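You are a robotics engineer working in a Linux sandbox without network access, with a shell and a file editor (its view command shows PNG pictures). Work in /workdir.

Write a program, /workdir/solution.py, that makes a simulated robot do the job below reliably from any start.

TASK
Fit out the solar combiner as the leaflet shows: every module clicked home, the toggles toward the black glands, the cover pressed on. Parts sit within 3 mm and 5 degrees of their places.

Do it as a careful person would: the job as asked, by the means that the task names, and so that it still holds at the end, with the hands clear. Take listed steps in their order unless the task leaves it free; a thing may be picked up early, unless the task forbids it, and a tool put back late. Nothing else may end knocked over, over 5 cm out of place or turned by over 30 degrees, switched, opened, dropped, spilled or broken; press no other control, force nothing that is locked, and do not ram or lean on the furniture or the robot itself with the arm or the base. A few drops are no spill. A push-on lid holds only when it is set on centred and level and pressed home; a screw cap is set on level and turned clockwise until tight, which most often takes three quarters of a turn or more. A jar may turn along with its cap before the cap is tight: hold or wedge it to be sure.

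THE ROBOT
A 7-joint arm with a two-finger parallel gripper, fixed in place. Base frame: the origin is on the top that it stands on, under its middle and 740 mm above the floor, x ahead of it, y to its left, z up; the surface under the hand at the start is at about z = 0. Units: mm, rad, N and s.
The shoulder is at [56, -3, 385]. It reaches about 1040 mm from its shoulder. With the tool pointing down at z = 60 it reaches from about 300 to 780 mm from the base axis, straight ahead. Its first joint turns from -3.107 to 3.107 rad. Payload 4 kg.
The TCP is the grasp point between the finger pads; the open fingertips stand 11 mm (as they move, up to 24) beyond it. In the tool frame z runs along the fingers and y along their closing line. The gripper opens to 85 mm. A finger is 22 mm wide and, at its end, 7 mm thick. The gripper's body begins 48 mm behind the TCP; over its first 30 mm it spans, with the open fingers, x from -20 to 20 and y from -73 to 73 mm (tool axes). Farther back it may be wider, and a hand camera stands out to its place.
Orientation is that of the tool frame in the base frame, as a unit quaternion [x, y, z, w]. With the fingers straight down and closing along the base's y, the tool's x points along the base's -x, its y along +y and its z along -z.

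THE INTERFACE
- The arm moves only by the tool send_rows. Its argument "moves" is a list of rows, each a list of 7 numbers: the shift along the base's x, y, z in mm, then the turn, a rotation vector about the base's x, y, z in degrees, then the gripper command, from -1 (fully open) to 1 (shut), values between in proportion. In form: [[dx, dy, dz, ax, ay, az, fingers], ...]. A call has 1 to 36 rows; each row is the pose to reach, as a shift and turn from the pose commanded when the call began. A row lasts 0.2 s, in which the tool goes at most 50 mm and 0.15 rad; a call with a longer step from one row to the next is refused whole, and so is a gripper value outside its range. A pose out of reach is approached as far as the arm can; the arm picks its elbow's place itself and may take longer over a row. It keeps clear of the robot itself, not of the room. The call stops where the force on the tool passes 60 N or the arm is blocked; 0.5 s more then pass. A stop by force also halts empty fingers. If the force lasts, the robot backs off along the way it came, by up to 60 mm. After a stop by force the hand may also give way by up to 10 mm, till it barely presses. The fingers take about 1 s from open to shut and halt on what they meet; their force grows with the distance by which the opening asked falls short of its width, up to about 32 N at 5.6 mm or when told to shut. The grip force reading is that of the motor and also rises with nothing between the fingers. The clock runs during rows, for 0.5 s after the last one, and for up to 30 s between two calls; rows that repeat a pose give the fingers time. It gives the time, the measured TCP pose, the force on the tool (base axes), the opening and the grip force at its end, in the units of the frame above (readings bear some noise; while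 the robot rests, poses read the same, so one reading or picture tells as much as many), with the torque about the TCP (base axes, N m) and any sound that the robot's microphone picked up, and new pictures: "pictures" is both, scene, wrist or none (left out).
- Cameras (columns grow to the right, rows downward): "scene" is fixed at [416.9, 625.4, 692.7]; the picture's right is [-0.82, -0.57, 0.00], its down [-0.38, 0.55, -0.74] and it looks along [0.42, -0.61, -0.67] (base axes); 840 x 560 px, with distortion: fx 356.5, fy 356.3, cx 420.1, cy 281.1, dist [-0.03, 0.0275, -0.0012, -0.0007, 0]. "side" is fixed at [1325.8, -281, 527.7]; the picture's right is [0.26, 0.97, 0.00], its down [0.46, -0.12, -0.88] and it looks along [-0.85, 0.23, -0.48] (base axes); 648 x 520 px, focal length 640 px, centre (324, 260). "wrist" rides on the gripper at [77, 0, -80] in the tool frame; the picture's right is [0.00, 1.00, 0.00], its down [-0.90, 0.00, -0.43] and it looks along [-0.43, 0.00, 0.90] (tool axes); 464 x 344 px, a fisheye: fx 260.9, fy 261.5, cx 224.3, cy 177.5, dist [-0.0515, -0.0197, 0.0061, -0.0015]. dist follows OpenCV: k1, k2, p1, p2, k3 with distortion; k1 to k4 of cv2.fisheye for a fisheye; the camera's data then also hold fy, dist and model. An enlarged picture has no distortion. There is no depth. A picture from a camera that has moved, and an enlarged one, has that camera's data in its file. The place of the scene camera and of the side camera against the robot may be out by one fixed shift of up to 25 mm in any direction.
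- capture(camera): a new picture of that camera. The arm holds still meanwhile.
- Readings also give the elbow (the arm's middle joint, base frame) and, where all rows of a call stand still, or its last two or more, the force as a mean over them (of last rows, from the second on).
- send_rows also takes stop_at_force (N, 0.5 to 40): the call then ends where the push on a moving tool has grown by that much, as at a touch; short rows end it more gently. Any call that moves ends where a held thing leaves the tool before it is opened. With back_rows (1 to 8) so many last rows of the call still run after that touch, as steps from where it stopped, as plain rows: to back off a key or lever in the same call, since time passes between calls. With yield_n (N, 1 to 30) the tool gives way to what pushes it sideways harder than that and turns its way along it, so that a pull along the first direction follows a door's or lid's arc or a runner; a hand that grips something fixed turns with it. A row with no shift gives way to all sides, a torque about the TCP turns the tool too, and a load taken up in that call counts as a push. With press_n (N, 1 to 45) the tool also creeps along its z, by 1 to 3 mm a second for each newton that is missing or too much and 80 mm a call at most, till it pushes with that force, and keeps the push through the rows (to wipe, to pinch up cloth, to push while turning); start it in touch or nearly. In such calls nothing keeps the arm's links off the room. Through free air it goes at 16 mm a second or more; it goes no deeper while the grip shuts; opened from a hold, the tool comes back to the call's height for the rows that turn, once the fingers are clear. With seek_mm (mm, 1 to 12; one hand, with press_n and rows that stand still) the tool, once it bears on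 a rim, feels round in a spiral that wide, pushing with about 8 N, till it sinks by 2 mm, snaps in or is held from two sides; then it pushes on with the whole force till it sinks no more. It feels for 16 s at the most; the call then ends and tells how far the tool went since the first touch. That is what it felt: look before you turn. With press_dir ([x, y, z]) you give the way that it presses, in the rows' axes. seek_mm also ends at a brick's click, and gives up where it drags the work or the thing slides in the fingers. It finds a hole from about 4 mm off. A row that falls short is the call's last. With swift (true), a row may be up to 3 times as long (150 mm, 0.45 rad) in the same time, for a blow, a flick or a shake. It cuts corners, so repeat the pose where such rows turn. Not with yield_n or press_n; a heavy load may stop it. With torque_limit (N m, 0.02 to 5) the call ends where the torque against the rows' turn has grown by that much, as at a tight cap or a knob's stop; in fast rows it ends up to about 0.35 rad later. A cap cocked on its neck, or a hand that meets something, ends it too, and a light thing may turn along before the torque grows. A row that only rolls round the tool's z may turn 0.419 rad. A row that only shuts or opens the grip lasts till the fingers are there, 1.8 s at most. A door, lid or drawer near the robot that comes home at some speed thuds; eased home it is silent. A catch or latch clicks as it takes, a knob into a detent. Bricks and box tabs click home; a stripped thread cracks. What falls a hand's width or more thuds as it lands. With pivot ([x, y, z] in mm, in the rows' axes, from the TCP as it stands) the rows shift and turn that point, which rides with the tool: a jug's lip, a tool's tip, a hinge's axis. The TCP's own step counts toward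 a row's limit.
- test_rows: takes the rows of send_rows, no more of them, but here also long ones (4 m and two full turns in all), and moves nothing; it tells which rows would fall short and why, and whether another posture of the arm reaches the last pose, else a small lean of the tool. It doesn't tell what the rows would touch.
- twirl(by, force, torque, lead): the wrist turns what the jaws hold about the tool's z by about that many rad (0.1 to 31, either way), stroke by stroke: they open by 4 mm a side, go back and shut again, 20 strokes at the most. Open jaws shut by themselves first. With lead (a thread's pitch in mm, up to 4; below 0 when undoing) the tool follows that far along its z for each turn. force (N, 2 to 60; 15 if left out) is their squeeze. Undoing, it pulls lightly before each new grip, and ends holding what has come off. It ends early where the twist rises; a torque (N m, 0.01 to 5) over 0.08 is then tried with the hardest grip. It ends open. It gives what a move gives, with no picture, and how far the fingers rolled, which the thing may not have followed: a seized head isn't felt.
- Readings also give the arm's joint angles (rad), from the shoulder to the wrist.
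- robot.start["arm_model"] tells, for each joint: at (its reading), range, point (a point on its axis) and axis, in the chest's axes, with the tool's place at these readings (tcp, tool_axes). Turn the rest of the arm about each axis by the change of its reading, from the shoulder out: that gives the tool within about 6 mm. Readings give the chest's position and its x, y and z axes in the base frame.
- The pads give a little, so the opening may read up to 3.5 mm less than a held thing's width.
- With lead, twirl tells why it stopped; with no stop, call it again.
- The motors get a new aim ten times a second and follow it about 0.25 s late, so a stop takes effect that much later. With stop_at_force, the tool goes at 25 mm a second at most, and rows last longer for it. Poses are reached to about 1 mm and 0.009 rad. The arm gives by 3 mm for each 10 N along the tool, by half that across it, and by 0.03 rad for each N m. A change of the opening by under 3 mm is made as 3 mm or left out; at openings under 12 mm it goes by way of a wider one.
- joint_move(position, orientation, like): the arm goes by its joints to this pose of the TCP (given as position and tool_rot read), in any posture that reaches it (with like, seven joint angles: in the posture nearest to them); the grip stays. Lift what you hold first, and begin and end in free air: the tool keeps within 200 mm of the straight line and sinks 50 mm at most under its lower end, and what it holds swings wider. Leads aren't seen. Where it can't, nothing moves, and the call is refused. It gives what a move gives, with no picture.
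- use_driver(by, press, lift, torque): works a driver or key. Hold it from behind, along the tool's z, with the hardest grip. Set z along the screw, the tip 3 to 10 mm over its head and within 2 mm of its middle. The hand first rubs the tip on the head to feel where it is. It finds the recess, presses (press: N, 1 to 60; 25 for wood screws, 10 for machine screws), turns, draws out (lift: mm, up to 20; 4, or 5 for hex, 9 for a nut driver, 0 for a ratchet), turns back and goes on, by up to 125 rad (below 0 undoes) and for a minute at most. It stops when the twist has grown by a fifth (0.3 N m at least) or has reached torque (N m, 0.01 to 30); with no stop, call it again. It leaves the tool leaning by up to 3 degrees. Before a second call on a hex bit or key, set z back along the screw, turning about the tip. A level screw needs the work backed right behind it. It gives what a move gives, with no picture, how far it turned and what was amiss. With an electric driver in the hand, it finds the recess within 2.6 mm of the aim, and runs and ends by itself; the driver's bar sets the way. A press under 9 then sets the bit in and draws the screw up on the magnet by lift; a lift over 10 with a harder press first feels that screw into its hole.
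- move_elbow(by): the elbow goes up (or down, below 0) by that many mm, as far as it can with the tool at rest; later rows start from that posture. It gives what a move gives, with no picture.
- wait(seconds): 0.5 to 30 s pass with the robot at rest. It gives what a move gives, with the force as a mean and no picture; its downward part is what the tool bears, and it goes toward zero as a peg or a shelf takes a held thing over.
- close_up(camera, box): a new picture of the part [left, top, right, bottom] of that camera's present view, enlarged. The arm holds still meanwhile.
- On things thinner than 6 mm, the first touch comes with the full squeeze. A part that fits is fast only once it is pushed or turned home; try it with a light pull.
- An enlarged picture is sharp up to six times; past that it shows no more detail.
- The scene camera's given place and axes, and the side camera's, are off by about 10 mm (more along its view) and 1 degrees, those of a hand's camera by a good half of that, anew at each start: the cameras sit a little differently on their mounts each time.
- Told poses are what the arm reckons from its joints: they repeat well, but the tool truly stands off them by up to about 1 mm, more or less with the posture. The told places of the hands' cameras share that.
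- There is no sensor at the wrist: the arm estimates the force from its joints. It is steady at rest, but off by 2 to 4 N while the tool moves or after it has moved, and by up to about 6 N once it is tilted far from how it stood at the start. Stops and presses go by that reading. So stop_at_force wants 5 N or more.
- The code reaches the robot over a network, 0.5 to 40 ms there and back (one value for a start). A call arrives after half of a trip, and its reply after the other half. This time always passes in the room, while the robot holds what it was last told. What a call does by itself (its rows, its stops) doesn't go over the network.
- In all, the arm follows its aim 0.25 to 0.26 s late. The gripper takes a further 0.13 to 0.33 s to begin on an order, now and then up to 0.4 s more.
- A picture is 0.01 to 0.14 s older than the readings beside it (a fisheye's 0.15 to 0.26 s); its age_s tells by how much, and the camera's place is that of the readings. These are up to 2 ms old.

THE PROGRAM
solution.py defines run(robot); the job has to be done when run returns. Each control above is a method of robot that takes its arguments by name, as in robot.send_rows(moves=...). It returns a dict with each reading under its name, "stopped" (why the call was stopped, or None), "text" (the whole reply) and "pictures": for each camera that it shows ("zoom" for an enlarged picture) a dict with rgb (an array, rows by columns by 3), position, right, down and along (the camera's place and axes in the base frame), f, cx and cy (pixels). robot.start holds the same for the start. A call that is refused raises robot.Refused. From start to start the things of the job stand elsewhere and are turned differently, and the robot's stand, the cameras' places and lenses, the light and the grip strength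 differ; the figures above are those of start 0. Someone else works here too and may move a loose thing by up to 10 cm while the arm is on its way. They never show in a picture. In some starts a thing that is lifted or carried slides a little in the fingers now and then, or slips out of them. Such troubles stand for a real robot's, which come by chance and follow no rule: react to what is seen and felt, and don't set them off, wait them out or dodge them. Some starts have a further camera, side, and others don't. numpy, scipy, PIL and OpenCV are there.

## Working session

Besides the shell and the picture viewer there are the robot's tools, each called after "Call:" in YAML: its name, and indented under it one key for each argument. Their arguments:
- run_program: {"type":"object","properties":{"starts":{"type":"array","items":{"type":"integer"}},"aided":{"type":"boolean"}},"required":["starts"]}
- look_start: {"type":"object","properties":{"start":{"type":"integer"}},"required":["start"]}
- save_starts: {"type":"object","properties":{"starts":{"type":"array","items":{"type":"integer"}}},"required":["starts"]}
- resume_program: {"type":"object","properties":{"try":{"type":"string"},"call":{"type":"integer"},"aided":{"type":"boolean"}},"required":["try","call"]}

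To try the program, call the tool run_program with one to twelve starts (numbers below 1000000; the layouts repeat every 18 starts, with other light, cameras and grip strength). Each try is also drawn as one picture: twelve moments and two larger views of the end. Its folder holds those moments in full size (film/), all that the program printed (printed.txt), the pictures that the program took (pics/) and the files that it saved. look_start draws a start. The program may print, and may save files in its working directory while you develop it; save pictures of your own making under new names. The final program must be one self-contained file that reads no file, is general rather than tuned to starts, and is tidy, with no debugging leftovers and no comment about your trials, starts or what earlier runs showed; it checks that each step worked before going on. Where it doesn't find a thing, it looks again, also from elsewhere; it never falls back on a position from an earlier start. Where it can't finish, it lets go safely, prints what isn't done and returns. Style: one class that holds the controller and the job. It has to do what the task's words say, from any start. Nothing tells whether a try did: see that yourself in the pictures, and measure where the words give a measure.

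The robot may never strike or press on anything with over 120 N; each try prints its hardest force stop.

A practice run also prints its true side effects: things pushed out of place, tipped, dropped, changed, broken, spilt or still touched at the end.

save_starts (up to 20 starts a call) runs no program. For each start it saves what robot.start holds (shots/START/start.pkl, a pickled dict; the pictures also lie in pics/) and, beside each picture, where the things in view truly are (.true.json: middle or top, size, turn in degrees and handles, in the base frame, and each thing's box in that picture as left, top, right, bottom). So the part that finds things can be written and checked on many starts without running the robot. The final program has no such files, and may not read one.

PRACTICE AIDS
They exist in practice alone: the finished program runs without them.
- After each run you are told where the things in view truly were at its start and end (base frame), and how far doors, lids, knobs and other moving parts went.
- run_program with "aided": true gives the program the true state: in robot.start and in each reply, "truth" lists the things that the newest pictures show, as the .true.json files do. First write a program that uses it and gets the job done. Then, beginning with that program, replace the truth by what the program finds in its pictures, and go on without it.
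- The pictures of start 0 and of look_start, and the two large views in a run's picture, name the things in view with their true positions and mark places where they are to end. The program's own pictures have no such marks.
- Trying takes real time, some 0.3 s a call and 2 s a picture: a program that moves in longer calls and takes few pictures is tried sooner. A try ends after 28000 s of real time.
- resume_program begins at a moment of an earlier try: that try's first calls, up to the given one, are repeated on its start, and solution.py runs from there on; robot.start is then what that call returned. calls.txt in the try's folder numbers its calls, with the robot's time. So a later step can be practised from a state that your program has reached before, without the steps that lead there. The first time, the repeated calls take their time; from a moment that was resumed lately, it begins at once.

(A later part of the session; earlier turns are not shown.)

```bash
cd /workdir; cat src/p4.py
```

```text
# ---------------------------------------------------------------- the job

SEATS = [*[('breaker', shift(x, 0, 7.3)) for x in (-67, -49, -31, -13)], ('isolator', shift(14, 0, 7.3)),
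         ('surge base', shift(50, 0, 7.3)), ('cartridge', shift(41, 0, 29.4)), ('cartridge', shift(59, 0, 29.4)),
         ('end stop', shift(72.5, 0, 7.3)), ('cover', shift(0, 0, 25.2))]
FIRST_TOUCH = {'cartridge': 6, 'cover': 6}
SQUEEZE = 9.0
CARRY_LEVELS = (0, 100, 120, 140, 165, 195)
MARGINS = (3.0, 1.0, 0.0, -0.8)
WORK_AREA = (580, 380)
SEARCH_GRIDS = (((-320, -130), (-320, 120), (-100, 120), (-100, -130), (120, -130), (120, 120), (320, 120),
                 (320, -130)),
                ((450, -150), (450, 150), (220, 200), (220, 0), (220, -220), (0, -220), (0, 200), (-220, 200),
                 (-220, 0), (-220, -220), (-470, -150), (-470, 150)))
SEARCH_SLANTS = ((0, 0), (0.35, 0.35), (-0.35, 0.35), (0, -0.45))
CHECK_SLANTS = ((-0.4, 0.3), (-0.2, -0.4), (0, 0), (0.3, 0.3))
ROUND_VIEWS = ((0, 0), (0, 0.5), (-0.35, 0.35), (-0.5, 0), (-0.35, -0.35), (0, -0.5), (0.35, -0.35), (0.5, 0),
               (0.35, 0.35))
CALIBRATION_VIEWS = ((-150, 5, 270, 0), (-90, -10, 270, 100), (-70, -32, 290, 0), (-10, -5, 290, -120),
                     (0, 15, 270, 0), (10, -5, 290, 120), (70, -32, 290, 0), (90, -10, 270, -100), (150, 5, 270, 0))


class Trouble(Exception):
    """A step went wrong; it may be tried again after a new look."""

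    def __init__(self, text, tries=1):
        super().__init__(text)
        self.tries = tries


class Fitter:
    """Drives the arm and fits out the box."""

    def __init__(self, robot):
        self.robot = robot
        self.reading = robot.start
        self.aim = self.tool
        self.width = FULLY_OPEN
        self.lens = robot.start['pictures']['wrist']
        self.camera = inv(self.tool) @ make_view(self.lens).pose
        self.mount = np.eye(4)
        self.box = self.area = None
        self.seats = [Part(kind, pose) for kind, pose in SEATS]
        self.loose, self.seated, self.vanished = [], [], []
        self.leaflet, self.hints, self.failures, self.dragged = [], [], [], []
        self.held = self.grip = self.attempt = None
        self.clicked = False
        self.fixed = placed(STAND, np.eye(4))

    # ------------------------------------------------------------ moving

    @property
    def tool(self):
        return frame(Rotation.from_quat(self.reading['tool_rot']).as_matrix(), self.reading['position'])

    @property
    def joints(self):
        return np.array(self.reading['joint angles'])

    def move(self, goal, step=30.0, hold=1, **options):
        """Goes straight to a pose; tells whether it got there without a stop."""
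        change = np.r_[goal[:3, 3] - self.aim[:3, 3], rotvec(goal[:3, :3] @ self.aim[:3, :3].T)]
        count = int(np.ceil(max(np.linalg.norm(change[:3]) / step, np.linalg.norm(change[3:]) / 5, 1)))
        rows = [[*(change * min(k / count, 1)).tolist(), 1 - 2 * self.width / FULLY_OPEN]
                for k in range(1, min(count + hold, 36) + 1)]
        self.reading = self.robot.send_rows(moves=rows, **options)
        self.clicked |= any(sound in str(self.reading.get('heard')) for sound in ('snap', 'click'))
        arrived = count <= 36 and not self.reading['stopped'] and 'short' not in self.reading['text']
        self.aim = goal if arrived else self.tool
        return arrived

    def creep(self, goal, force=12.0):
        """Goes slowly to a pose where nothing should be in the way."""
        if not self.move(goal, stop_at_force=force):
            raise Trouble(f"the hand did not get through ({self.reading['stopped']})")

    def set_fingers(self, width):
        self.width = float(np.clip(width, 0, FULLY_OPEN))
        self.move(self.aim, hold=0)

    def skyline(self):
        """The room to travel above: all that is on the table counts as tall, unless a load is better kept low.

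        Then the box counts, and each loose part wherever someone may have moved it.
        """
        if not self.held or self.missing().total() > 1:
            return placed(blocks((-2000, 2000, -2000, 2000, -100, CARRY_HEIGHT - 20)), np.eye(4))
        rows = [(-2000, 2000, -2000, 2000, -100, 35), (-140, 140, -115, 105, 0, CARRY_HEIGHT - 20)]
        for part in self.loose:
            points = apply(inv(self.box) @ part.pose, corners(BLOCKS[part.kind])).reshape(-1, 3)
            rows.append(np.c_[points.min(0) - 110, points.max(0) + [110, 110, 3]].ravel())
        return placed(blocks(*rows), self.box)

    def travel_room(self, q, tool=None):
        """The gap round the arm and its load in a posture."""
        tool = links(q)[2] if tool is None else tool
        span = (self.grip.width, self.grip.width) if self.held else (0, FULLY_OPEN)
        moving = np.r_[forearm(q), placed(np.r_[HAND_BODY, fingers(*span)], tool)]
        if self.held:
            moving = np.r_[moving, placed(BLOCKS[self.held.kind], tool @ self.held.pose)]
        return clearance(moving, np.r_[self.fixed, self.skyline()])

    def carrying_pose(self, way):
        """The lowest pose on the way up from a part's place at which the loaded hand has room to travel."""
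        for pose in np.linspace(way.lifted, way.above, 5):
            if posture(pose) is not None and self.travel_room(posture(pose), pose) > 24:
                break
        return pose

    def route(self, goal):
        """Postures to pass by joint moves so that the arm keeps clear, ending at the goal; or None."""
        def detours(pose, q):
            yield 0, []
            for rise in (50, 130, 240):
                for higher in itertools.islice(raised(pose, rise), 1):
                    yield 60 + rise + 60 * abs(posture(higher) - q).max(), [posture(higher)]
                yield 90 + rise, [q - np.eye(7)[1] * rise / 500]
            yield 400, [q - [0.25 * q[0], 0.2, 0, 0, 0, 0, 0]]

        start, end = self.joints, posture(goal)
        pairs = sorted(itertools.product(detours(self.aim, start), detours(goal, end)), key=lambda p: p[0][0] + p[1][0])
        ways = [level_way(start, end, level) for level in CARRY_LEVELS if self.held]
        ways += [first + second for (_, first), (_, second) in pairs]
        tightest = min(self.travel_room(start), self.travel_room(end)) - 4
        for margin, way in itertools.product((18, 8), ways):
            legs = list(itertools.pairwise([start, *way, end]))
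            if all(self.travel_room(q) >= min(margin, tightest)
                   for a, b in legs for q in np.linspace(a, b, 3 + int(abs(a - b).max() / 0.08))[1:]):
                return [q for a, b in legs for q in self.split(a, b) + [b]]
        return None

    def split(self, start, end):
        """Stops on a joint move that keep each leg so short and straight that the robot needs no way of its own."""
        path = np.array([links(q)[2][:3, 3] for q in np.linspace(start, end, 9)])
        bow = np.linalg.norm(path - np.linspace(path[0], path[-1], 9), axis=1).max()
        if abs(end - start).max() < 1.2 and bow < 150 and path[:, 2].min() > min(path[0, 2], path[-1, 2]) - 35:
            return []
        half = (start + end) / 2
        return self.split(start, half) + [half] + self.split(half, end)

    def leg(self, q, halvings=3):
        """One joint move; where the robot finds no way, two shorter ones, and at last a straight one."""
        pose = links(q)[2]
        try:
            self.reading = self.robot.joint_move(position=pose[:3, 3].tolist(), like=q.tolist(),
                                                 orientation=Rotation.from_matrix(pose[:3, :3]).as_quat().tolist())
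            self.aim = pose
        except self.robot.Refused:
            if halvings:
                self.leg(0.55 * self.joints + 0.45 * q, halvings - 1)
                return self.leg(q, halvings - 1)
            self.move(pose, step=15, hold=3)
        if self.reading['stopped'] or np.linalg.norm(self.tool[:3, 3] - pose[:3, 3]) > 8:
            self.aim = self.tool
            raise Trouble(f"the arm did not get there ({self.reading['stopped']})")

    def travel(self, goal):
        """Goes through free air to a pose above all that is on the table."""
        stops = None if posture(goal) is None else self.route(goal)
        if stops is None:
            raise Trouble('no free way for the arm')
        for q in stops:
            self.leg(q)

    # ------------------------------------------------------------ looking

    def picture(self, point, radius):
        """An enlarged wrist picture round a point, with the hand, the stand and the leaflet as its screens."""
        self.reading = self.robot.wait(seconds=0.5)
        local = apply(inv(self.tool @ self.camera @ self.mount), point)
        angle = np.arctan2(np.hypot(*local[:2]), local[2])
        centre = np.array([self.lens['cx'], self.lens['cy']]) + self.lens['f'] * angle * unit(local[:2] + 1e-9)
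        half = self.lens['f'] * np.arctan2(radius, np.linalg.norm(local))
        size = self.lens['rgb'].shape[1::-1]
        centre = np.clip(centre, 30, np.array(size) - 30)
        box = np.r_[np.maximum(centre - half, 0), np.minimum(centre + half, size)].astype(int).tolist()
        view = make_view(self.robot.close_up(camera='wrist', box=box)['pictures']['zoom'])
        view.pose = view.told @ self.mount
        opening = np.clip(self.reading['opening'], 0, FULLY_OPEN)
        view.screens = [(fingers(opening, opening + 2), self.tool), (STAND, np.eye(4)), *self.leaflet]
        return view

    def viewpoint(self, point, yaw, tilt, distance):
        """The tool pose from which the camera sees a point in the part of its picture above the fingers."""
        pose = turn(z=yaw) @ turn(y=tilt) @ DOWN
        sight = pose[:3, :3] @ unit(np.array([-0.18, 0, 1]))
        return shift(*(point - distance * sight - apply(pose, self.camera[:3, 3]))) @ pose, sight

    def look(self, point, radius, distance, sight=-UP):
        """Takes a picture of a point, as nearly along the sight as the arm can."""
        now = self.joints
        options = []
        for yaw, tilt, extra in itertools.product(range(0, 360, 20), (-55, -40, -25, -10, 5, 20, 35), (0, 90)):
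            pose, line = self.viewpoint(np.array(point, float), yaw, tilt, distance + extra)
            q = posture(pose)
            if q is not None:
                off = np.arccos(np.clip(line @ sight, -1, 1))
                options.append((6 * off + 0.25 * abs(q - now).max() + 0.01 * (extra + abs(tilt)), q, pose))
        options = (pose for _, q, pose in sorted(options, key=lambda o: o[0]) if self.travel_room(q, pose) >= 20)
        for pose in itertools.islice(options, 4):
            try:
                self.travel(pose)
                return self.picture(point, radius)
            except Trouble:
                continue
        raise Trouble('no place to look from')

    def box_guesses(self):
        """Places where the box may be: as the fixed cameras see it, then all over the table."""
        for camera in ('scene', 'side'):
            if camera in self.robot.start['pictures']:
                height, width = self.robot.start['pictures'][camera]['rgb'].shape[:2]
                view = make_view(self.robot.close_up(camera=camera, box=[0, 0, width, height])['pictures']['zoom'])
                view.screens = [(STAND, np.eye(4))]
                found = match(view, gains(view), 'box', ['upright'], np.array([450, 0, 15.0]), 550, 5,
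                              range(0, 360, 6), ring=20)
                yield found[0][1][:3, 3]
        for angle in (0, 25, -25, 50, -50, 75, -75):
            yield apply(turn(z=angle), [480, 0, 0]) + SHOULDER * [1, 1, 0]

    def find_box(self):
        """Finds the box, and from views all round it also how the wrist camera truly sits."""
        self.leaflet = []
        for guess in self.box_guesses():
            try:
                view = self.look(guess + 15 * UP, 200, 460)
            except Trouble:
                continue
            box, support = box_in(view, guess + 15 * UP, 120, range(0, 360, 4))
            if support > 0.45 and abs(right_way_round(view, box)) > 0.3:
                break
        else:
            raise Trouble('the box was not found')
        self.box = box @ turn(z=0 if right_way_round(view, box) > 0 else 180)
        room = self.fixed
        behind = self.look(apply(self.box, [0, 220, 0]), 330, 500, unit(0.4 * self.box[:3, 1] - UP))
        self.find_leaflet(behind, room)
        centre, views, poses = self.box[:3, 3] * [1, 1, 0] + 15 * UP, [], []
        for roll, tilt, distance, aside in CALIBRATION_VIEWS:
            pose = self.viewpoint(centre, heading(centre - SHOULDER) + roll, tilt, distance)[0] @ shift(y=aside)
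            if posture(pose) is None or self.travel_room(posture(pose), pose) < 20:
                continue
            try:
                self.travel(pose)
            except Trouble:
                continue
            view = self.picture(centre, 135)
            seen, support = box_in(view, centre, 35, heading(self.box[:3, 0]) + np.arange(-3, 3.1, 1))
            if support > 0.45:
                views.append(view)
                poses.append(seen)
        if len(views) < 3:
            raise Trouble('too few good views of the box')
        self.mount, self.box = calibrate(views, poses)
        self.seats = [Part(kind, self.box @ pose) for kind, pose in SEATS]
        behind.pose = behind.told @ self.mount
        self.find_leaflet(behind, room)

    def find_leaflet(self, view, room):
        """Adds the leaning leaflet and the wall behind it to the room's obstacles."""
        votes = {name: value * (outline(view, BLOCKS['box'], self.box) == 0) for name, value in gains(view).items()}
        _, foot = match(view, votes, 'leaflet foot', ['upright'], apply(self.box, [0, 260, 0]), 200, 5,
                        heading(self.box[:3, 0]) + np.arange(-40, 41, 2))[0]
        tiles = blocks(*[(x, x + 55, -6, 60, z, z + 56) for x in range(-220, 220, 55) for z in range(-6, 330, 56)])
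        self.leaflet = [(tiles, foot @ turn(x=-33))]
        wall = apply(inv(self.box) @ foot, [(-210, 195, 0), (210, 195, 0)])[:, 1].max()
        self.fixed = np.r_[room, placed(blocks((-220, 220, -8, 150, -20, 330)), foot @ turn(x=-33)),
                           placed(blocks((-2000, 2000, wall, wall + 500, 0, 2000)), self.box)]

    def in_area(self, point):
        return (abs(apply(inv(self.box), point)[:2]) < WORK_AREA).all()

    def note(self, view, suspect=None):
        """Brings the list of loose parts up to date with a view; one that fails to show is to be looked for."""
        before, found = self.loose, scan(view, self.loose, self.standing(), suspect)
        self.loose = [part for part in found if self.in_area(part.centre)]
        gone = [part for part in before if part not in self.loose]
        self.vanished += gone
        self.hints += [part.centre for part in gone]

    def missing(self, known=None):
        return Counter(self.unfitted()) - Counter(part.kind for part in (self.loose if known is None else known))

    def slant(self, x, y):
        """A line of sight that leans from straight down by so much along the box's axes."""
        return unit(self.box[:3, :3] @ [x, y, -1])

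    def study(self, point):
        """Looks at a place from all round for missing parts, also for such as lean or lie on something."""
        views, before, sure = [], self.loose, self.loose
        for x, y in ROUND_VIEWS:
            if self.missing(sure):
                with suppress(Trouble):
                    views.append(self.look(point, 150, 330, self.slant(x, y)))
                    self.note(views[-1])
                    sure = [part for part in self.loose if part in before or part.merit > SURE_MATCH]
        fixed = [Part('box', self.box), *self.seated]
        for kind in self.missing(sure) if len(views) > 2 else ():
            part = locate(views, kind, fixed, sure, self.seat(kind).pose)
            if part and (part.astray or kind in self.missing()):
                self.loose = settle(self.loose, part)

    def search(self):
        """Looks for the missing parts: where they last were, all over the table, and at whatever is odd there."""
        studied = []

        def study_new(points):
            new = (point for point in points if all(np.linalg.norm(point - other) > 60 for other in studied))
            for point in itertools.islice(new, 4):
                studied.append(point)
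                self.study(point)

        study_new(self.hints[::-1])
        for lean, grid in zip(SEARCH_SLANTS, itertools.cycle(SEARCH_GRIDS)):
            riddles = []
            for x, y in grid:
                if self.missing():
                    with suppress(Trouble):
                        view = self.look(apply(self.box, [x, y, 20]), 200, 400, self.slant(*lean))
                        self.note(view)
                        riddles += [riddle for riddle in view.riddles if self.in_area(riddle[1])]
            if self.area is not None:
                study_new([apply(self.box, [0, 0, 20])])
            study_new(point for _, point in sorted(riddles, key=lambda riddle: -riddle[0]))
        self.hints, self.vanished = [], []

    def inspect(self, part):
        """Works out anew from close by how a part lies; a window or a notch may only show from the side."""
        point, sights = part.centre, [-UP]
        if part.kind == 'cartridge' and rest_of(part.pose) != 'upright':
            sights = [unit(apply(turn(z=heading(part.pose[:3, 2]) + yaw), [-1, 0, -1])) for yaw in (25, 205, 115, 295)]
        elif part.kind == 'end stop' and rest_of(part.pose) not in ('left', 'right'):
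            sights = [unit(side * part.pose[:3, 0] - UP) for side in (-0.7, 0.7)]
        for sight in sights:
            self.note(self.look(point, 150 if part.kind == 'cover' else 95, 270, sight), suspect=part)
            part = next((other for other in self.loose if np.linalg.norm(other.centre - point) < 25), part)
            part.inspected = True
            if part in self.loose and part.marked:
                break
```

```bash
cd /workdir; cat src/p5.py
```

```text
    # ------------------------------------------------------------ planning

    def standing(self, ignored=None):
        """The box and what is fitted in it, as screens."""
        return [(BLOCKS['box'], self.box), *(solid(part) for part in self.seated if part is not ignored)]

    def obstacles(self, *ignored):
        parts = [part for part in self.loose + self.seated if part not in ignored]
        return np.concatenate([self.fixed, placed(BLOCKS['box'], self.box), *map(bulk, parts)])

    def modules(self):
        """The room that the modules will take in the box."""
        return placed(blocks((-76, 77, -40, 40, 7, 52), (-76, 68, -23, 23, 52, 78)), self.box)

    def unfitted(self):
        return [seat.kind for seat in self.seats if seat not in self.seated]

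    def seat(self, kind):
        """A part of this kind as it would sit in the first free place for it."""
        return min((seat for seat in self.seats if seat.kind == kind), key=lambda seat: seat in self.seated)

    def worn_out(self, tool):
        """Whether a handling with the tool at about this pose has twice brought no progress."""
        return sum(near(tool, failed, 10, 12) for failed in self.failures) >= 2

    def free_spots(self, kind, obstacles):
        """Roomy places in easy reach, well inside the area that is known to be table."""
        radius = np.linalg.norm(corners(BLOCKS[kind])[..., :2], axis=2).max()
        low, high = self.area + [[radius / 2], [-radius / 2]]
        rated = []
        for place in itertools.product(np.arange(low[0], high[0], 30), np.arange(low[1], high[1], 30), [0]):
            x, y, _ = apply(self.box, place)
            reach = np.hypot(x - SHOULDER[0], y)
            if 330 < reach < 690:
                room = clearance(placed(blocks((-1, 1, -1, 1, 0, 80)), shift(x, y)), obstacles, radius + 90)
                failed = sum(np.hypot(*(tool[:2, 3] - (x, y))) < 50 for tool in self.failures)
                inset = min(*(place[:2] - low), *(high - place[:2]), 120)
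                rating = room + min(room, radius + 50) + 0.5 * inset - 0.15 * abs(reach - 520) - 50 * failed
                rated.append((rating, (x, y)))
        spots = []
        for _, spot in sorted(rated, reverse=True):
            if len(spots) < 10 and all(np.hypot(*np.subtract(spot, other)) > 55 for other in spots):
                spots.append(spot)
        return spots

    def good_stage(self, kind, grip, rest, spots, obstacles, q, margin):
        """A pose to put a gripped part in from which it can be taken further; or None."""
        later = np.r_[obstacles, self.modules()]
        return next((pose for pose in stages(kind, grip, rest, spots, obstacles, q, margin)
                     if workable(kind, pose, self.seat(kind).pose, later)), None)

    def plan_fitting(self, part, margin, ignored=()):
        """A grip in which a part can go straight to its seat; or None."""
        if rest_of(part.pose) == 'upright':
            for pose, grip in ways_to_seat(part.kind, part.pose, self.seat(part.kind).pose,
                                           self.obstacles(part, *ignored), margin):
                if not self.worn_out(pose @ grip.pose):
                    part.pose = pose
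                    return SimpleNamespace(part=part, grip=grip, rest=None)
        return None

    def plan_staging(self, part, margin, ignored=()):
        """A grip in which a part can be turned toward upright, or else just moved to a better place; or None."""
        obstacles, rest = self.obstacles(part, *ignored), rest_of(part.pose)
        spots = self.free_spots(part.kind, obstacles)
        for new_rest in better_rests(rest) + [rest]:
            for grip in carrying_grips(part.kind, rest, new_rest):
                tool = part.pose @ grip.pose
                if access(part.kind, part.pose, grip, obstacles, margin) and not self.worn_out(tool):
                    if self.good_stage(part.kind, grip, new_rest, spots, obstacles, posture(tool), 8) is not None:
                        return SimpleNamespace(part=part, grip=grip, rest=new_rest)
        return None

    def plan_salvage(self, part, margin):
        """Any grip in which a part can be taken, however it lies, and set down in a handier way; or None."""
        obstacles = self.obstacles(part)
        spots = self.free_spots(part.kind, obstacles)
        for grip in itertools.islice(any_grips(part.kind, part.pose, obstacles, margin), 700):
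            tool, rests = part.pose @ grip.pose, rests_for(part.kind, grip, 1.5)
            if rests and not self.worn_out(tool) and access(part.kind, part.pose, grip, obstacles, margin):
                for rest in rests:
                    if self.good_stage(part.kind, grip, rest, spots, obstacles, posture(tool), 8) is not None:
                        return SimpleNamespace(part=part, grip=grip, rest=rest)
        return None

    def plan_clearing(self, part, margin):
        """A way to move a neighbour that keeps the hand from a part; or None."""
        close = sorted((other for other in self.loose if other is not part),
                       key=lambda other: clearance(bulk(other), bulk(part), 200))[:3]
        for count in (1, 2, 3):
            for group in itertools.combinations(close, count):
                if self.plan_fitting(part, margin, group) or self.plan_staging(part, margin, group):
                    plan = next(filter(None, (self.plan_staging(other, margin) for other in group)), None)
                    if plan:
                        return plan
        return None

    def plan_ahead(self, kind):
        """A way to move a later part that the modules would hem in; or None."""
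        for part in self.loose:
            if part.kind != kind and clearance(bulk(part), self.modules(), 120) < 120:
                later = np.r_[self.obstacles(*self.loose), self.modules()]
                grips = carrying_grips(part.kind, rest_of(part.pose), rest_of(part.pose))
                if not any(access(part.kind, part.pose, grip, later, 4) for grip in grips):
                    plan = self.plan_staging(part, 3.0)
                    if plan:
                        return plan
        return None

    def plan(self, parts, planners):
        """The first handling of one of the parts that a planner finds, if it can with room to spare."""
        for margin, planner, part in itertools.product(MARGINS, planners, parts):
            plan = planner(part, margin)
            if plan:
                return plan
        if parts[0].inspected:
            self.nudge(parts[0])
        else:
            self.inspect(parts[0])
        raise Trouble(f'no way to take the {parts[0].kind} as it lay', tries=2)

    # ------------------------------------------------------------ handling

    def confirm(self, part, planned, grip, radius):
        """Looks that the part is still where it was and that the way to it is still free."""
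        self.note(self.picture(part.centre, radius))
        centre = shift(*middle(part.kind))
        if part not in self.loose or not near(part.pose @ centre, planned @ centre, 6, 12):
            raise Trouble(f'the {part.kind} is not where it was')
        obstacles = self.obstacles(part)
        if clearance(placed(np.r_[HAND_BODY, fingers(grip.width, self.width)], part.pose @ grip.pose), obstacles) < -2:
            raise Trouble(f'something is in the way to the {part.kind}')

    def pick(self, part, grip):
        """Takes a part and lifts it clear; one that has fallen into the box may need a firm pull."""
        planned, self.attempt = part.pose, part.pose @ grip.pose
        way = next(filter(None, (access(part.kind, planned, grip, self.obstacles(part), gap) for gap in MARGINS)))
        self.travel(way.above)
        self.set_fingers(way.opening)
        self.confirm(part, planned, grip, 160)
        self.creep(part.pose @ grip.pose @ shift(z=-STANDOFF))
        self.confirm(part, planned, grip, 100)
        tool = part.pose @ grip.pose
        self.loose.remove(part)
        self.hints.append(part.centre)
        self.creep(tool @ shift(z=5 - STANDOFF))
        self.creep(tool)
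        self.set_fingers(grip.width - SQUEEZE)
        if not -4.5 < self.reading['opening'] - grip.width < 3.5:
            raise Trouble(f'the fingers did not close on the {part.kind} as they should')
        self.hints.pop()
        self.held, self.grip = Part(part.kind, inv(self.tool) @ part.pose, marked=part.marked), grip
        self.creep(shift(*(way.lifted - planned @ grip.pose)[:3, 3]) @ tool, 30 if part.astray else 20)
        self.creep(self.carrying_pose(way), 20)
        self.check_hold(first=True)

    def nudge(self, part):
        """Drags a part that the fingers cannot get round a little, so that it may come to lie better."""
        self.loose.remove(part)
        self.hints.append(part.centre)
        self.failures = []
        ways = (way for way in drags(part.kind, part.pose, self.obstacles())
                if not any(np.linalg.norm((way[1] - end)[:3, 3]) < 12 for end in self.dragged))
        start, end = next(ways, (None, None))
        if start is not None:
            self.dragged.append(end)
            self.travel(shift(z=CARRY_HEIGHT + 10) @ start)
            self.set_fingers(0)
            self.creep(shift(z=8) @ start)
            self.move(shift(z=-2) @ start, step=2, stop_at_force=5)
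            self.move(end, step=3, stop_at_force=14)
            self.rise()
            self.set_fingers(FULLY_OPEN)

    def holding(self):
        return self.reading['opening'] > self.width + 3.5

    def check_hold(self, first=False):
        """Looks how the part sits in the fingers: as it was taken, slid down, or knocked askew."""
        kind, expected, axes = self.held.kind, self.tool @ self.held.pose, self.tool[:3, :3]
        view = self.picture(apply(expected, middle(kind)), 150 if kind == 'cover' else 75)
        if not self.holding():
            raise Trouble(f'the {kind} slipped out')
        lower = [shift(z=-slide) @ expected for slide in (0, 6, 12, 18)]
        guesses = [(0.0, fit(view, kind, expected, (0.5, 0.4, 0.3, 0.15, 0.3, 0.15), axes=axes)),
                   *[(0.08, fit(view, kind, pose, (0.5, 0.5, 2.5, 0.3, 0.3, 0.3))) for pose in lower[1:]],
                   *[(0.2, fit(view, kind, pose, (3, 0.4, 3, 0.3, 4, 0.3), axes=axes)) for pose in lower]]
        doubt, (pose, self.held.merit) = max(guesses, key=lambda guess: guess[1][1] - guess[0])
        if first or doubt:
            self.held.pose = inv(self.tool) @ pose
        return view

    def put_down(self, rest):
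        """Sets the held part on a free spot: in that rest and handy for the next step, or else as it can."""
        kind, obstacles = self.held.kind, np.concatenate([self.obstacles(), *map(bulk, self.vanished)])
        grip = SimpleNamespace(pose=inv(self.held.pose), width=self.grip.width)
        spots = self.free_spots(kind, obstacles)
        rests = sorted(rests_for(kind, grip, 0), key=lambda name: name != rest)
        options = itertools.chain(
            (self.good_stage(kind, grip, name, spots, obstacles, self.joints, 4) for name in rests),
            (pose for name in rests for pose in stages(kind, grip, name, spots, obstacles, self.joints, 1)))
        stage = next((pose for pose in options if pose is not None), None)
        if stage is None:
            raise Trouble(f'no place for the {kind}')
        way = access(kind, stage, grip, obstacles, 1) or access(kind, stage, grip, obstacles, 4)
        self.attempt = stage @ grip.pose
        self.travel(self.carrying_pose(way))
        self.check_hold()
        self.creep(shift(z=LIFT) @ stage @ inv(self.held.pose))
        self.creep(shift(z=20) @ stage @ inv(self.held.pose))
        self.check_hold()
        self.move(shift(z=-4.5) @ stage @ inv(self.held.pose), step=3, stop_at_force=6)
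        if not self.holding() or apply(self.tool, self.held.centre)[2] > apply(stage, middle(kind))[2] + 4:
            raise Trouble(f'the {kind} did not get down to the table')
        self.set_fingers(way.opening)
        known = self.held.marked or kind in ('surge base', 'cover')
        part, self.held = Part(kind, stage, GOOD_MATCH, marked=self.held.marked, inspected=known), None
        self.loose.append(part)
        self.creep(self.aim @ shift(z=-STANDOFF))
        self.note(self.picture(part.centre, 100))
        self.creep(way.above)

    def press(self, lean):
        """Pushes down, harder and harder and with a lean to one side, till there is a click, and eases off."""
        give, start = compliance(self.joints), self.tool
        for load in (6, 12, 17, 22, 27, 32, 38):
            if self.clicked:
                break
            self.move(shift(*give @ (lean - load * UP)) @ start, hold=2)
        self.move(shift(*give @ (-14 * UP)) @ self.tool, hold=2)
        self.move(self.tool)

    def push_home(self):
        """Lowers the held part into its seat, from a little beside its neighbour, and presses it in."""
        kind = self.held.kind
        seat = self.seat(kind).pose
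        aside = 4 if clearance(placed(BLOCKS[kind], seat @ shift(4, 0, 11)), self.obstacles()) > 0 else 0
        level = {'cover': 20, 'cartridge': 34}.get(kind, 18)
        self.attempt = None

        def at(x, y, z):
            return seat @ shift(x, y, z) @ inv(self.held.pose)

        def check_grip():
            self.check_hold()
            if not near(inv(self.held.pose), self.grip.pose, 4, 4):
                raise Trouble(f'the {kind} has moved in the fingers')

        self.travel(at(aside, 0, CARRY_HEIGHT))
        check_grip()
        self.creep(at(aside, 0, level))
        for x, y in ((0, 0), (-1, 0), (-0.5, 0.8), (-0.5, -0.8), (1.2, 0)):
            check_grip()
            self.clicked = False
            for place, step in ((at(aside, y, 11), 30), (at(x, y, 9), 30), (at(x, y, -4), 1.5)):
                if not self.move(place, step, stop_at_force=7):
                    break
            if not self.holding():
                raise Trouble(f'the {kind} slipped out')
            if self.tool[2, 3] - at(0, 0, 0)[2, 3] < FIRST_TOUCH.get(kind, 1) + 2.5:
                self.press(lean=-0.6 * aside * seat[:3, 0])
                if self.clicked and self.tool[2, 3] - at(0, 0, 0)[2, 3] < 3:
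                    break
            self.creep(shift(z=at(0, 0, level)[2, 3] - self.tool[2, 3]) @ self.tool, 20)
            self.creep(at(aside, 0, level), 20)
        else:
            raise Trouble(f'the {kind} did not click home')
        self.leave_seated()

    def leave_seated(self):
        part, self.held = self.seat(self.held.kind), None
        self.seated.append(part)
        self.set_fingers(self.grip.width + 12)
        self.move(self.aim @ shift(z=-STANDOFF), stop_at_force=15)
        view = self.picture(*framing([part]))
        self.move(shift(z=CARRY_HEIGHT - STANDOFF) @ self.aim, stop_at_force=15)
        self.check_seats([part], view)

    def check_seats(self, parts, *views):
        """Looks, if need be from several sides, that fitted parts are in their places and the right way round."""
        more = (self.look(*framing(parts), 280, self.slant(x, y)) for x, y in CHECK_SLANTS)
        for view in itertools.chain(views, more):
            parts = [part for part in parts if not in_place(view, part, self.standing(part))]
            if not parts:
                return
        self.seated = [part for part in self.seated if part not in parts]
        self.hints += [part.centre for part in parts]
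        raise Trouble(f'the {parts[0].kind} is not in its place')

    def rise(self):
        """Lifts the hand and its load above all that is on the table; tells whether nothing held it back."""
        bottom = lowest(self.held.kind, self.tool @ self.held.pose) if self.held else apply(self.tool, [0, 0, 24])[2]
        higher = next(raised(self.aim, max(CARRY_HEIGHT + 10 - bottom, 0)), self.aim)
        return (self.move(shift(z=min(higher[2, 3] - self.aim[2, 3], LIFT)) @ self.aim, stop_at_force=20)
                and self.move(higher, stop_at_force=20))

    def recover(self):
        """Gets the hand clear and empty after a step went wrong; a part that is caught is left where it is."""
        self.aim = self.tool
        self.move(self.aim, hold=3)
        if self.held and self.holding() and self.rise():
            self.check_hold()
            return self.put_down(rest_of(self.tool @ self.held.pose))
        if self.held:
            self.hints.append(apply(self.tool, self.held.centre) * [1, 1, 0] + 20 * UP)
            self.held = None
        if self.reading['grasp_force'] > 5:
            self.set_fingers(self.reading['opening'] + 12)
        if not self.rise():
            self.move(self.aim @ shift(z=-STANDOFF), stop_at_force=20)
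            self.rise()

    # ------------------------------------------------------------ the steps

    def step(self):
        """One look or one handling toward fitting the next part; what has gone astray is put right first."""
        kind = self.unfitted()[0]
        if self.hints or all(part.kind != kind for part in self.loose):
            self.search()
        strays = sorted((part for part in self.loose if part.astray), key=lambda part: -part.centre[2])
        parts = sorted((part for part in self.loose if part.kind == kind),
                       key=lambda part: (TURNS_LEFT[rest_of(part.pose)], -part.merit))
        if strays:
            plan = self.plan(strays, [self.plan_salvage])
        elif parts:
            planners = self.plan_fitting, self.plan_staging, self.plan_clearing, self.plan_salvage
            plan = self.plan_ahead(kind) or self.plan(parts, planners)
        else:
            raise Trouble(f'the {kind} was not found', tries=15)
        if not plan.part.inspected and (plan.part.merit < 0.8 or not plan.part.marked):
            return self.inspect(plan.part)
        if kind == 'cover' and not plan.rest:
            self.check_seats(self.seated)
        self.pick(plan.part, plan.grip)
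        if plan.rest == rest_of(plan.part.pose):
            self.failures.append(self.attempt)
        if plan.rest:
            self.put_down(plan.rest)
        else:
            self.push_home()

    def survey(self):
        self.move(shift(z=max(0, 390 - self.aim[2, 3])) @ self.aim)
        self.find_box()
        self.search()
        footprints = [apply(part.pose, corners(BLOCKS[part.kind])) for part in self.loose + [Part('box', self.box)]]
        points = apply(inv(self.box), np.concatenate(footprints).reshape(-1, 3))[:, :2]
        self.area = np.array([points.min(0), points.max(0)])

    def persist(self, action, is_done, tries):
        """Repeats an action till its work is done, getting the hand clear and empty after each trouble."""
        troubled = False
        while tries > 0:
            try:
                self.attempt = None
                if troubled:
                    self.recover()
                troubled = False
                action()
                tries -= 1
            except (Trouble, self.robot.Refused) as trouble:
                print(f'Trouble: {trouble}.')
                self.failures += [] if self.attempt is None else [self.attempt]
                troubled, tries = True, tries - getattr(trouble, 'tries', 1)
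            if is_done() and not troubled:
                self.failures = []
                return True
        return False

    def let_go(self):
        """Lowers a part that found no place till it rests on something, opens the fingers and raises the hand."""
        if self.held:
            self.move(shift(z=-lowest(self.held.kind, self.tool @ self.held.pose)) @ self.aim, stop_at_force=6)
            self.set_fingers(self.grip.width + 12)
            self.held = None
        for higher in itertools.islice(raised(self.aim, max(250 - self.aim[2, 3], 0)), 1):
            self.move(higher, stop_at_force=20)

    def fit_out(self):
        """Does the whole job, as far as it can, and tells what is left."""
        if self.area is not None or self.persist(self.survey, lambda: self.area is not None, 3):
            for count in range(len(self.seated), len(SEATS)):
                if not self.persist(self.step, lambda: len(self.seated) > count, 30):
                    self.persist(self.recover, lambda: self.held is None, 3)
                    break
        self.let_go()
        left = self.unfitted()
        print(f"Not fitted: {', '.join(left)}." if left else 'All parts have clicked home and the cover is on.')


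def run(robot):
    Fitter(robot).fit_out()
```

```bash
cd /workdir; cat src/p3.py
```

```text
# ---------------------------------------------------------------- grips

CARRY_HEIGHT = 100.0
STANDOFF = 45.0
LIFT = 50.0
TURNS_LEFT = {'upright': 0, 'left': 1, 'right': 1, 'front': 1, 'back': 1, 'over': 2}

# The grip in which a part is pushed home: where the fingertips end, and the width between them.
FITTING_GRIPS = {'breaker': ((3.5, 0, 47), 45), 'isolator': ((0, 0, 47), 45), 'surge base': ((0, 0, 24), 80),
                 'cartridge': ((3.5, 0, 24.5), 45), 'end stop': ((7.5, 0, 25.7), 45), 'cover': ((0, 0, 65), 14)}

# Other places to grip a part: the axis of closing, the middle, the width and the lowest z for the fingers.
ZONES = {
    'breaker': [(1, (0, 0, 55), 45, 44), (0, (0, 0, 42), 17.6, -99), (1, (0, 0, 26), 80, -99),
                (2, (0, 36, 22), 44, -99), (2, (0, -36, 22), 44, -99)],
    'isolator': [(1, (0, 0, 55), 45, 44), (0, (0, 0, 42), 35.6, -99), (1, (0, 0, 26), 80, -99),
                 (2, (0, 36, 22), 44, -99), (2, (0, -36, 22), 44, -99)],
    'surge base': [(1, (0, 0, 24), 80, -99), (0, (0, 0, 15), 35.6, -99), (2, (0, 31, 22), 44, -99),
                   (2, (0, -31, 22), 44, -99)],
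    'cartridge': [(1, (0, 0, 23), 45, -99), (0, (0, 0, 23), 17.7, -99), (2, (0, 0, 21), 42, -99)],
    'end stop': [(1, (0, 0, 20), 45, -99), (0, (0, 0, 20), 9, -99), (2, (0, 0, 19), 28, -99)],
    'cover': [(1, (0, 0, 72), 14, 63), (0, (0, 0, 72), 50, 63)],
}


def grip_at(tips, along, closing, width):
    """A grip as the tool's pose in the part's frame and the width between the fingers."""
    axes = np.c_[np.cross(closing, along), closing, along]
    return SimpleNamespace(pose=frame(axes, tips - along * fingertip(width)), width=width)


def fitting_grips(kind):
    tips, width = FITTING_GRIPS[kind]
    return [grip_at(np.array(tips), -UP, np.array([0, side, 0]), width) for side in (-1, 1)]


@lru_cache(maxsize=None)
def carrying_grips(kind, rest, new_rest):
    """Grips for taking a part off the table in one rest and putting it back in another, best first."""
    ups = [np.rint(RESTS[name][2, :3]) for name in (rest, new_rest)]
    body, found = placed(BLOCKS[kind], np.eye(4)), []
    for rank, (axis, centre, width, floor) in enumerate(ZONES[kind]):
        closing = np.eye(3)[axis]
        if any(up[axis] for up in ups):
            continue
        for angle in np.arange(-65, 66, 5):
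            along = turn(*(closing * angle))[:3, :3] @ -ups[0]
            tilt = max(np.degrees(np.arccos(min(-along @ up, 1))) for up in ups)
            if tilt > 65.5:
                continue
            across = 11 * np.cross(closing, along)
            for depth in (9, 1, -7):
                tips = centre + depth * along
                for up, level in [(UP, floor + 0.7)] + [(up, (corners(BLOCKS[kind]) @ up).min()) for up in ups]:
                    tips = tips + up * max(0, level + 1.5 + abs(across @ up) - tips @ up)
                grips = [grip_at(tips, along, side * closing, width) for side in (-1, 1)]
                if clearance(placed(fingers(width + 1, width + 5), grips[0].pose), body) > 0:
                    found += [(tilt + 20 * rank, grip) for grip in grips]
                    break
    return [grip for _, grip in sorted(found, key=lambda item: item[0])]


def rests_for(kind, grip, margin):
    """The rests in which a part can be set down from a grip, the handiest first."""
    rests = RESTS_TO_TRY[kind] if kind in (*ONE_WAY_ROUND, 'cover') else RESTS
    tools = {rest: resting(kind, rest, 0, (0, 0)) @ grip.pose for rest in rests}
    return [rest for rest, tool in tools.items()
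            if tool[2, 2] < -0.38 and clearance(placed(fingers(grip.width, grip.width), tool), TABLE) >= margin]


def any_grips(kind, pose, obstacles, margin):
    """Grips wherever the fingers find room on a part, however it lies; steep, firm and balanced ones first."""
    down, faces, rated = -pose[2, :3], BLOCKS[kind][~np.isin(COLOURS[kind], ('glass', *MARKS))], []
    pad = np.array(list(itertools.product(np.arange(-10, 11, 2.5), np.arange(-18.75, 0, 2.5))))
    step = np.linalg.norm(middle(kind) - faces[:, 0].min(0)) / 18
    places = step * np.array(list(itertools.product(range(-15, 16), np.arange(-12, 9, 0.6))))
    for (rank, (axis, centre, width, _)), angle in itertools.product(enumerate(ZONES[kind]), range(-60, 61, 12)):
        closing = np.eye(3)[axis]
        along = turn(*(closing * angle))[:3, :3] @ unit(down - closing * down[axis] + 1e-9)
        if along @ down < 0.45:
            continue
        plane = np.array([np.cross(closing, along), along])
        points = centre + (places[:, None] + pad) @ plane
        touch, blocked = ([inside(points + side * closing * (width / 2 + gap), faces) for side in (-1, 1)]
                          for gap in (-0.5, 1.5))
        for place, held, free in zip(places, np.all(touch, axis=0), ~np.any(blocked, axis=(0, 2))):
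            if free and held.sum() >= 4:
                arm = centre + (place + pad[held].mean(0)) @ plane - middle(kind)
                cost = (np.degrees(np.arccos(min(along @ down, 1))) + 8 * rank - 12 * np.sqrt(min(held.sum(), 40))
                        + abs(np.cross(arm, down) @ closing) + 0.3 * np.linalg.norm(arm))
                rated.append((cost, centre + place @ plane, along, closing, width))
    body = placed(BLOCKS[kind], pose)
    nearby = np.r_[TABLE, obstacles[[clearance(block[None], body, 90) < 90 for block in obstacles]]]
    for _, tips, along, closing, width in sorted(rated, key=lambda item: item[0]):
        grips = [grip_at(tips, along, side * closing, width) for side in (-1, 1)]
        hand = placed(fingers(width + 1, width + 5), pose @ grips[0].pose)
        if clearance(hand, nearby, margin + 1) >= margin and clearance(hand, body, 1) > 0:
            for grip in grips:
                if clearance(placed(HAND_BODY, pose @ grip.pose), nearby, 9) > margin + 4:
                    yield grip


def forearm(q):
    return placed(blocks((-48, 48, -55, 55, -45, FOREARM)), links(q)[1])


def raised(pose, rise):
    """Reachable poses that are higher by the rise, and if need be nearer or farther."""
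    outward = unit((pose[:3, 3] - SHOULDER) * [1, 1, 0])
    poses = (shift(*(outward * reach + UP * rise)) @ pose for reach in (0, -25, 25, -50, 50, -90, 90))
    return (higher for higher in poses if posture(higher) is not None)


def access(kind, pose, grip, obstacles, margin):
    """How the hand gets at a part in a grip and away again: its opening, a first lift and a pose above; or None."""
    tool = pose @ grip.pose
    q, standoff = posture(tool), tool @ shift(z=-STANDOFF)

    def passable(*stops):
        for stop in stops:
            there = posture(stop)
            if there is None or abs(there - q).max() > 1.0:
                return False
            body = np.r_[placed(HAND_BODY, stop), forearm(there)]
            if clearance(body, TABLE) < 5 + margin / 4 or clearance(body, obstacles) < margin + 4:
                return False
        return True

    def fits(opening, *stops):
        return all(clearance(placed(fingers(grip.width, opening), stop), obstacles) >= margin for stop in stops)

    way_in = tool, (tool + standoff) / 2, standoff
    if q is None or clearance(placed(fingers(grip.width, grip.width), tool), TABLE) < 0 or not passable(*way_in):
        return None
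    openings = (min(grip.width + spare, FULLY_OPEN) for spare in (24, 14, 8, 5))
    opening = next((opening for opening in openings if fits(opening, *way_in)), None)
    if opening is None:
        return None
    touch = min(0, clearance(placed(BLOCKS[kind], pose), obstacles)) - 0.5
    for above, lifted in itertools.product(raised(tool, CARRY_HEIGHT + 10), (shift(z=LIFT) @ tool, standoff)):
        way_out = (tool + lifted) / 2, lifted, (lifted + above) / 2, above
        if (passable((standoff + above) / 2, *way_out) and fits(opening, (standoff + above) / 2, above)
                and fits(grip.width, *way_out)
                and all(clearance(placed(BLOCKS[kind], stop @ inv(grip.pose)), obstacles) > touch for stop in way_out)):
            return SimpleNamespace(opening=opening, lifted=lifted, above=above)
    return None


def ways_to_seat(kind, pose, seat, obstacles, margin):
    """A part's poses and grips in which it can go from there straight to its seat, best first."""
    options = []
    for taken, grip in itertools.product(alike(kind, pose), fitting_grips(kind)):
        ends = [posture(place @ grip.pose) for place in (taken, seat, shift(z=CARRY_HEIGHT) @ seat)]
        if all(q is not None for q in ends) and abs(ends[1] - ends[2]).max() < 1.0:
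            options.append((abs(ends[0] - ends[1]).max(), taken, grip))
    for _, taken, grip in sorted(options, key=lambda option: option[0]):
        if access(kind, taken, grip, obstacles, margin):
            yield taken, grip


def better_rests(rest):
    return [name for name in RESTS if TURNS_LEFT[name] == TURNS_LEFT[rest] - 1]


def workable(kind, pose, seat, obstacles):
    """Whether a part at this pose could be taken a step further with room to spare."""
    rest = rest_of(pose)
    if rest == 'upright':
        return any(ways_to_seat(kind, pose, seat, obstacles, 8))
    return any(access(kind, pose, grip, obstacles, 8)
               for new_rest in better_rests(rest) for grip in carrying_grips(kind, rest, new_rest)[:4])


def stages(kind, grip, rest, spots, obstacles, q, margin):
    """Poses at free spots to put a gripped part in, those first that keep the arm's posture near q."""
    for spot in spots:
        poses = [resting(kind, rest, yaw, spot) for yaw in range(0, 360, 30)]
        poses = [(pose, posture(pose @ grip.pose)) for pose in poses]
        for pose, _ in sorted((p for p in poses if p[1] is not None), key=lambda p: abs(p[1] - q).sum()):
            if clearance(placed(BLOCKS[kind], pose), obstacles) > 15 and access(kind, pose, grip, obstacles, margin):
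                yield pose


def drags(kind, pose, obstacles):
    """Where shut fingertips can start and end a short drag on top of a part; those toward more room first."""
    points = apply(pose, skin(kind)[0][~np.isin(skin(kind)[2], MARKS)])
    spot = points[np.argmax(points[:, 2] - 0.1 * np.linalg.norm(points - points.mean(0), axis=1))]
    ways = [apply(turn(z=angle), [15, 0, -3]) for angle in range(0, 360, 30)]
    column, hand = blocks((-1, 1, -1, 1, 0, 60)), np.r_[HAND_BODY, fingers(0, 0)]
    ways.sort(key=lambda way: 0.3 * abs(np.linalg.norm((spot + way - SHOULDER)[:2]) - 520)
              - clearance(placed(column, shift(*spot + way)), obstacles, 200))
    for way, aside, yaw in itertools.product(ways, (0, -4, 4, -8, 8), range(0, 360, 15)):
        start = shift(*spot) @ turn(z=yaw) @ DOWN @ shift(aside, 0, -fingertip(0))
        stops = shift(z=CARRY_HEIGHT + 10) @ start, shift(z=-2) @ start, shift(*way) @ start
        postures = [posture(stop) for stop in stops]
        if all(q is not None and abs(q - postures[0]).max() < 1 for q in postures) and all(
                clearance(np.r_[placed(hand, stop), forearm(q)], np.r_[TABLE, obstacles]) > 1.5
                for stop, q in zip(stops, postures)):
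            yield start, stops[2]


def compliance(q):
    """How far the tool gives under a force, in mm for each N, in a posture."""
    tip = links(q)[2][:3, 3]
    levers = np.array([links(q + 1e-3 * step)[2][:3, 3] - tip for step in np.eye(7)])
    return 0.83 * levers.T @ levers + 0.28 * np.eye(3)
```

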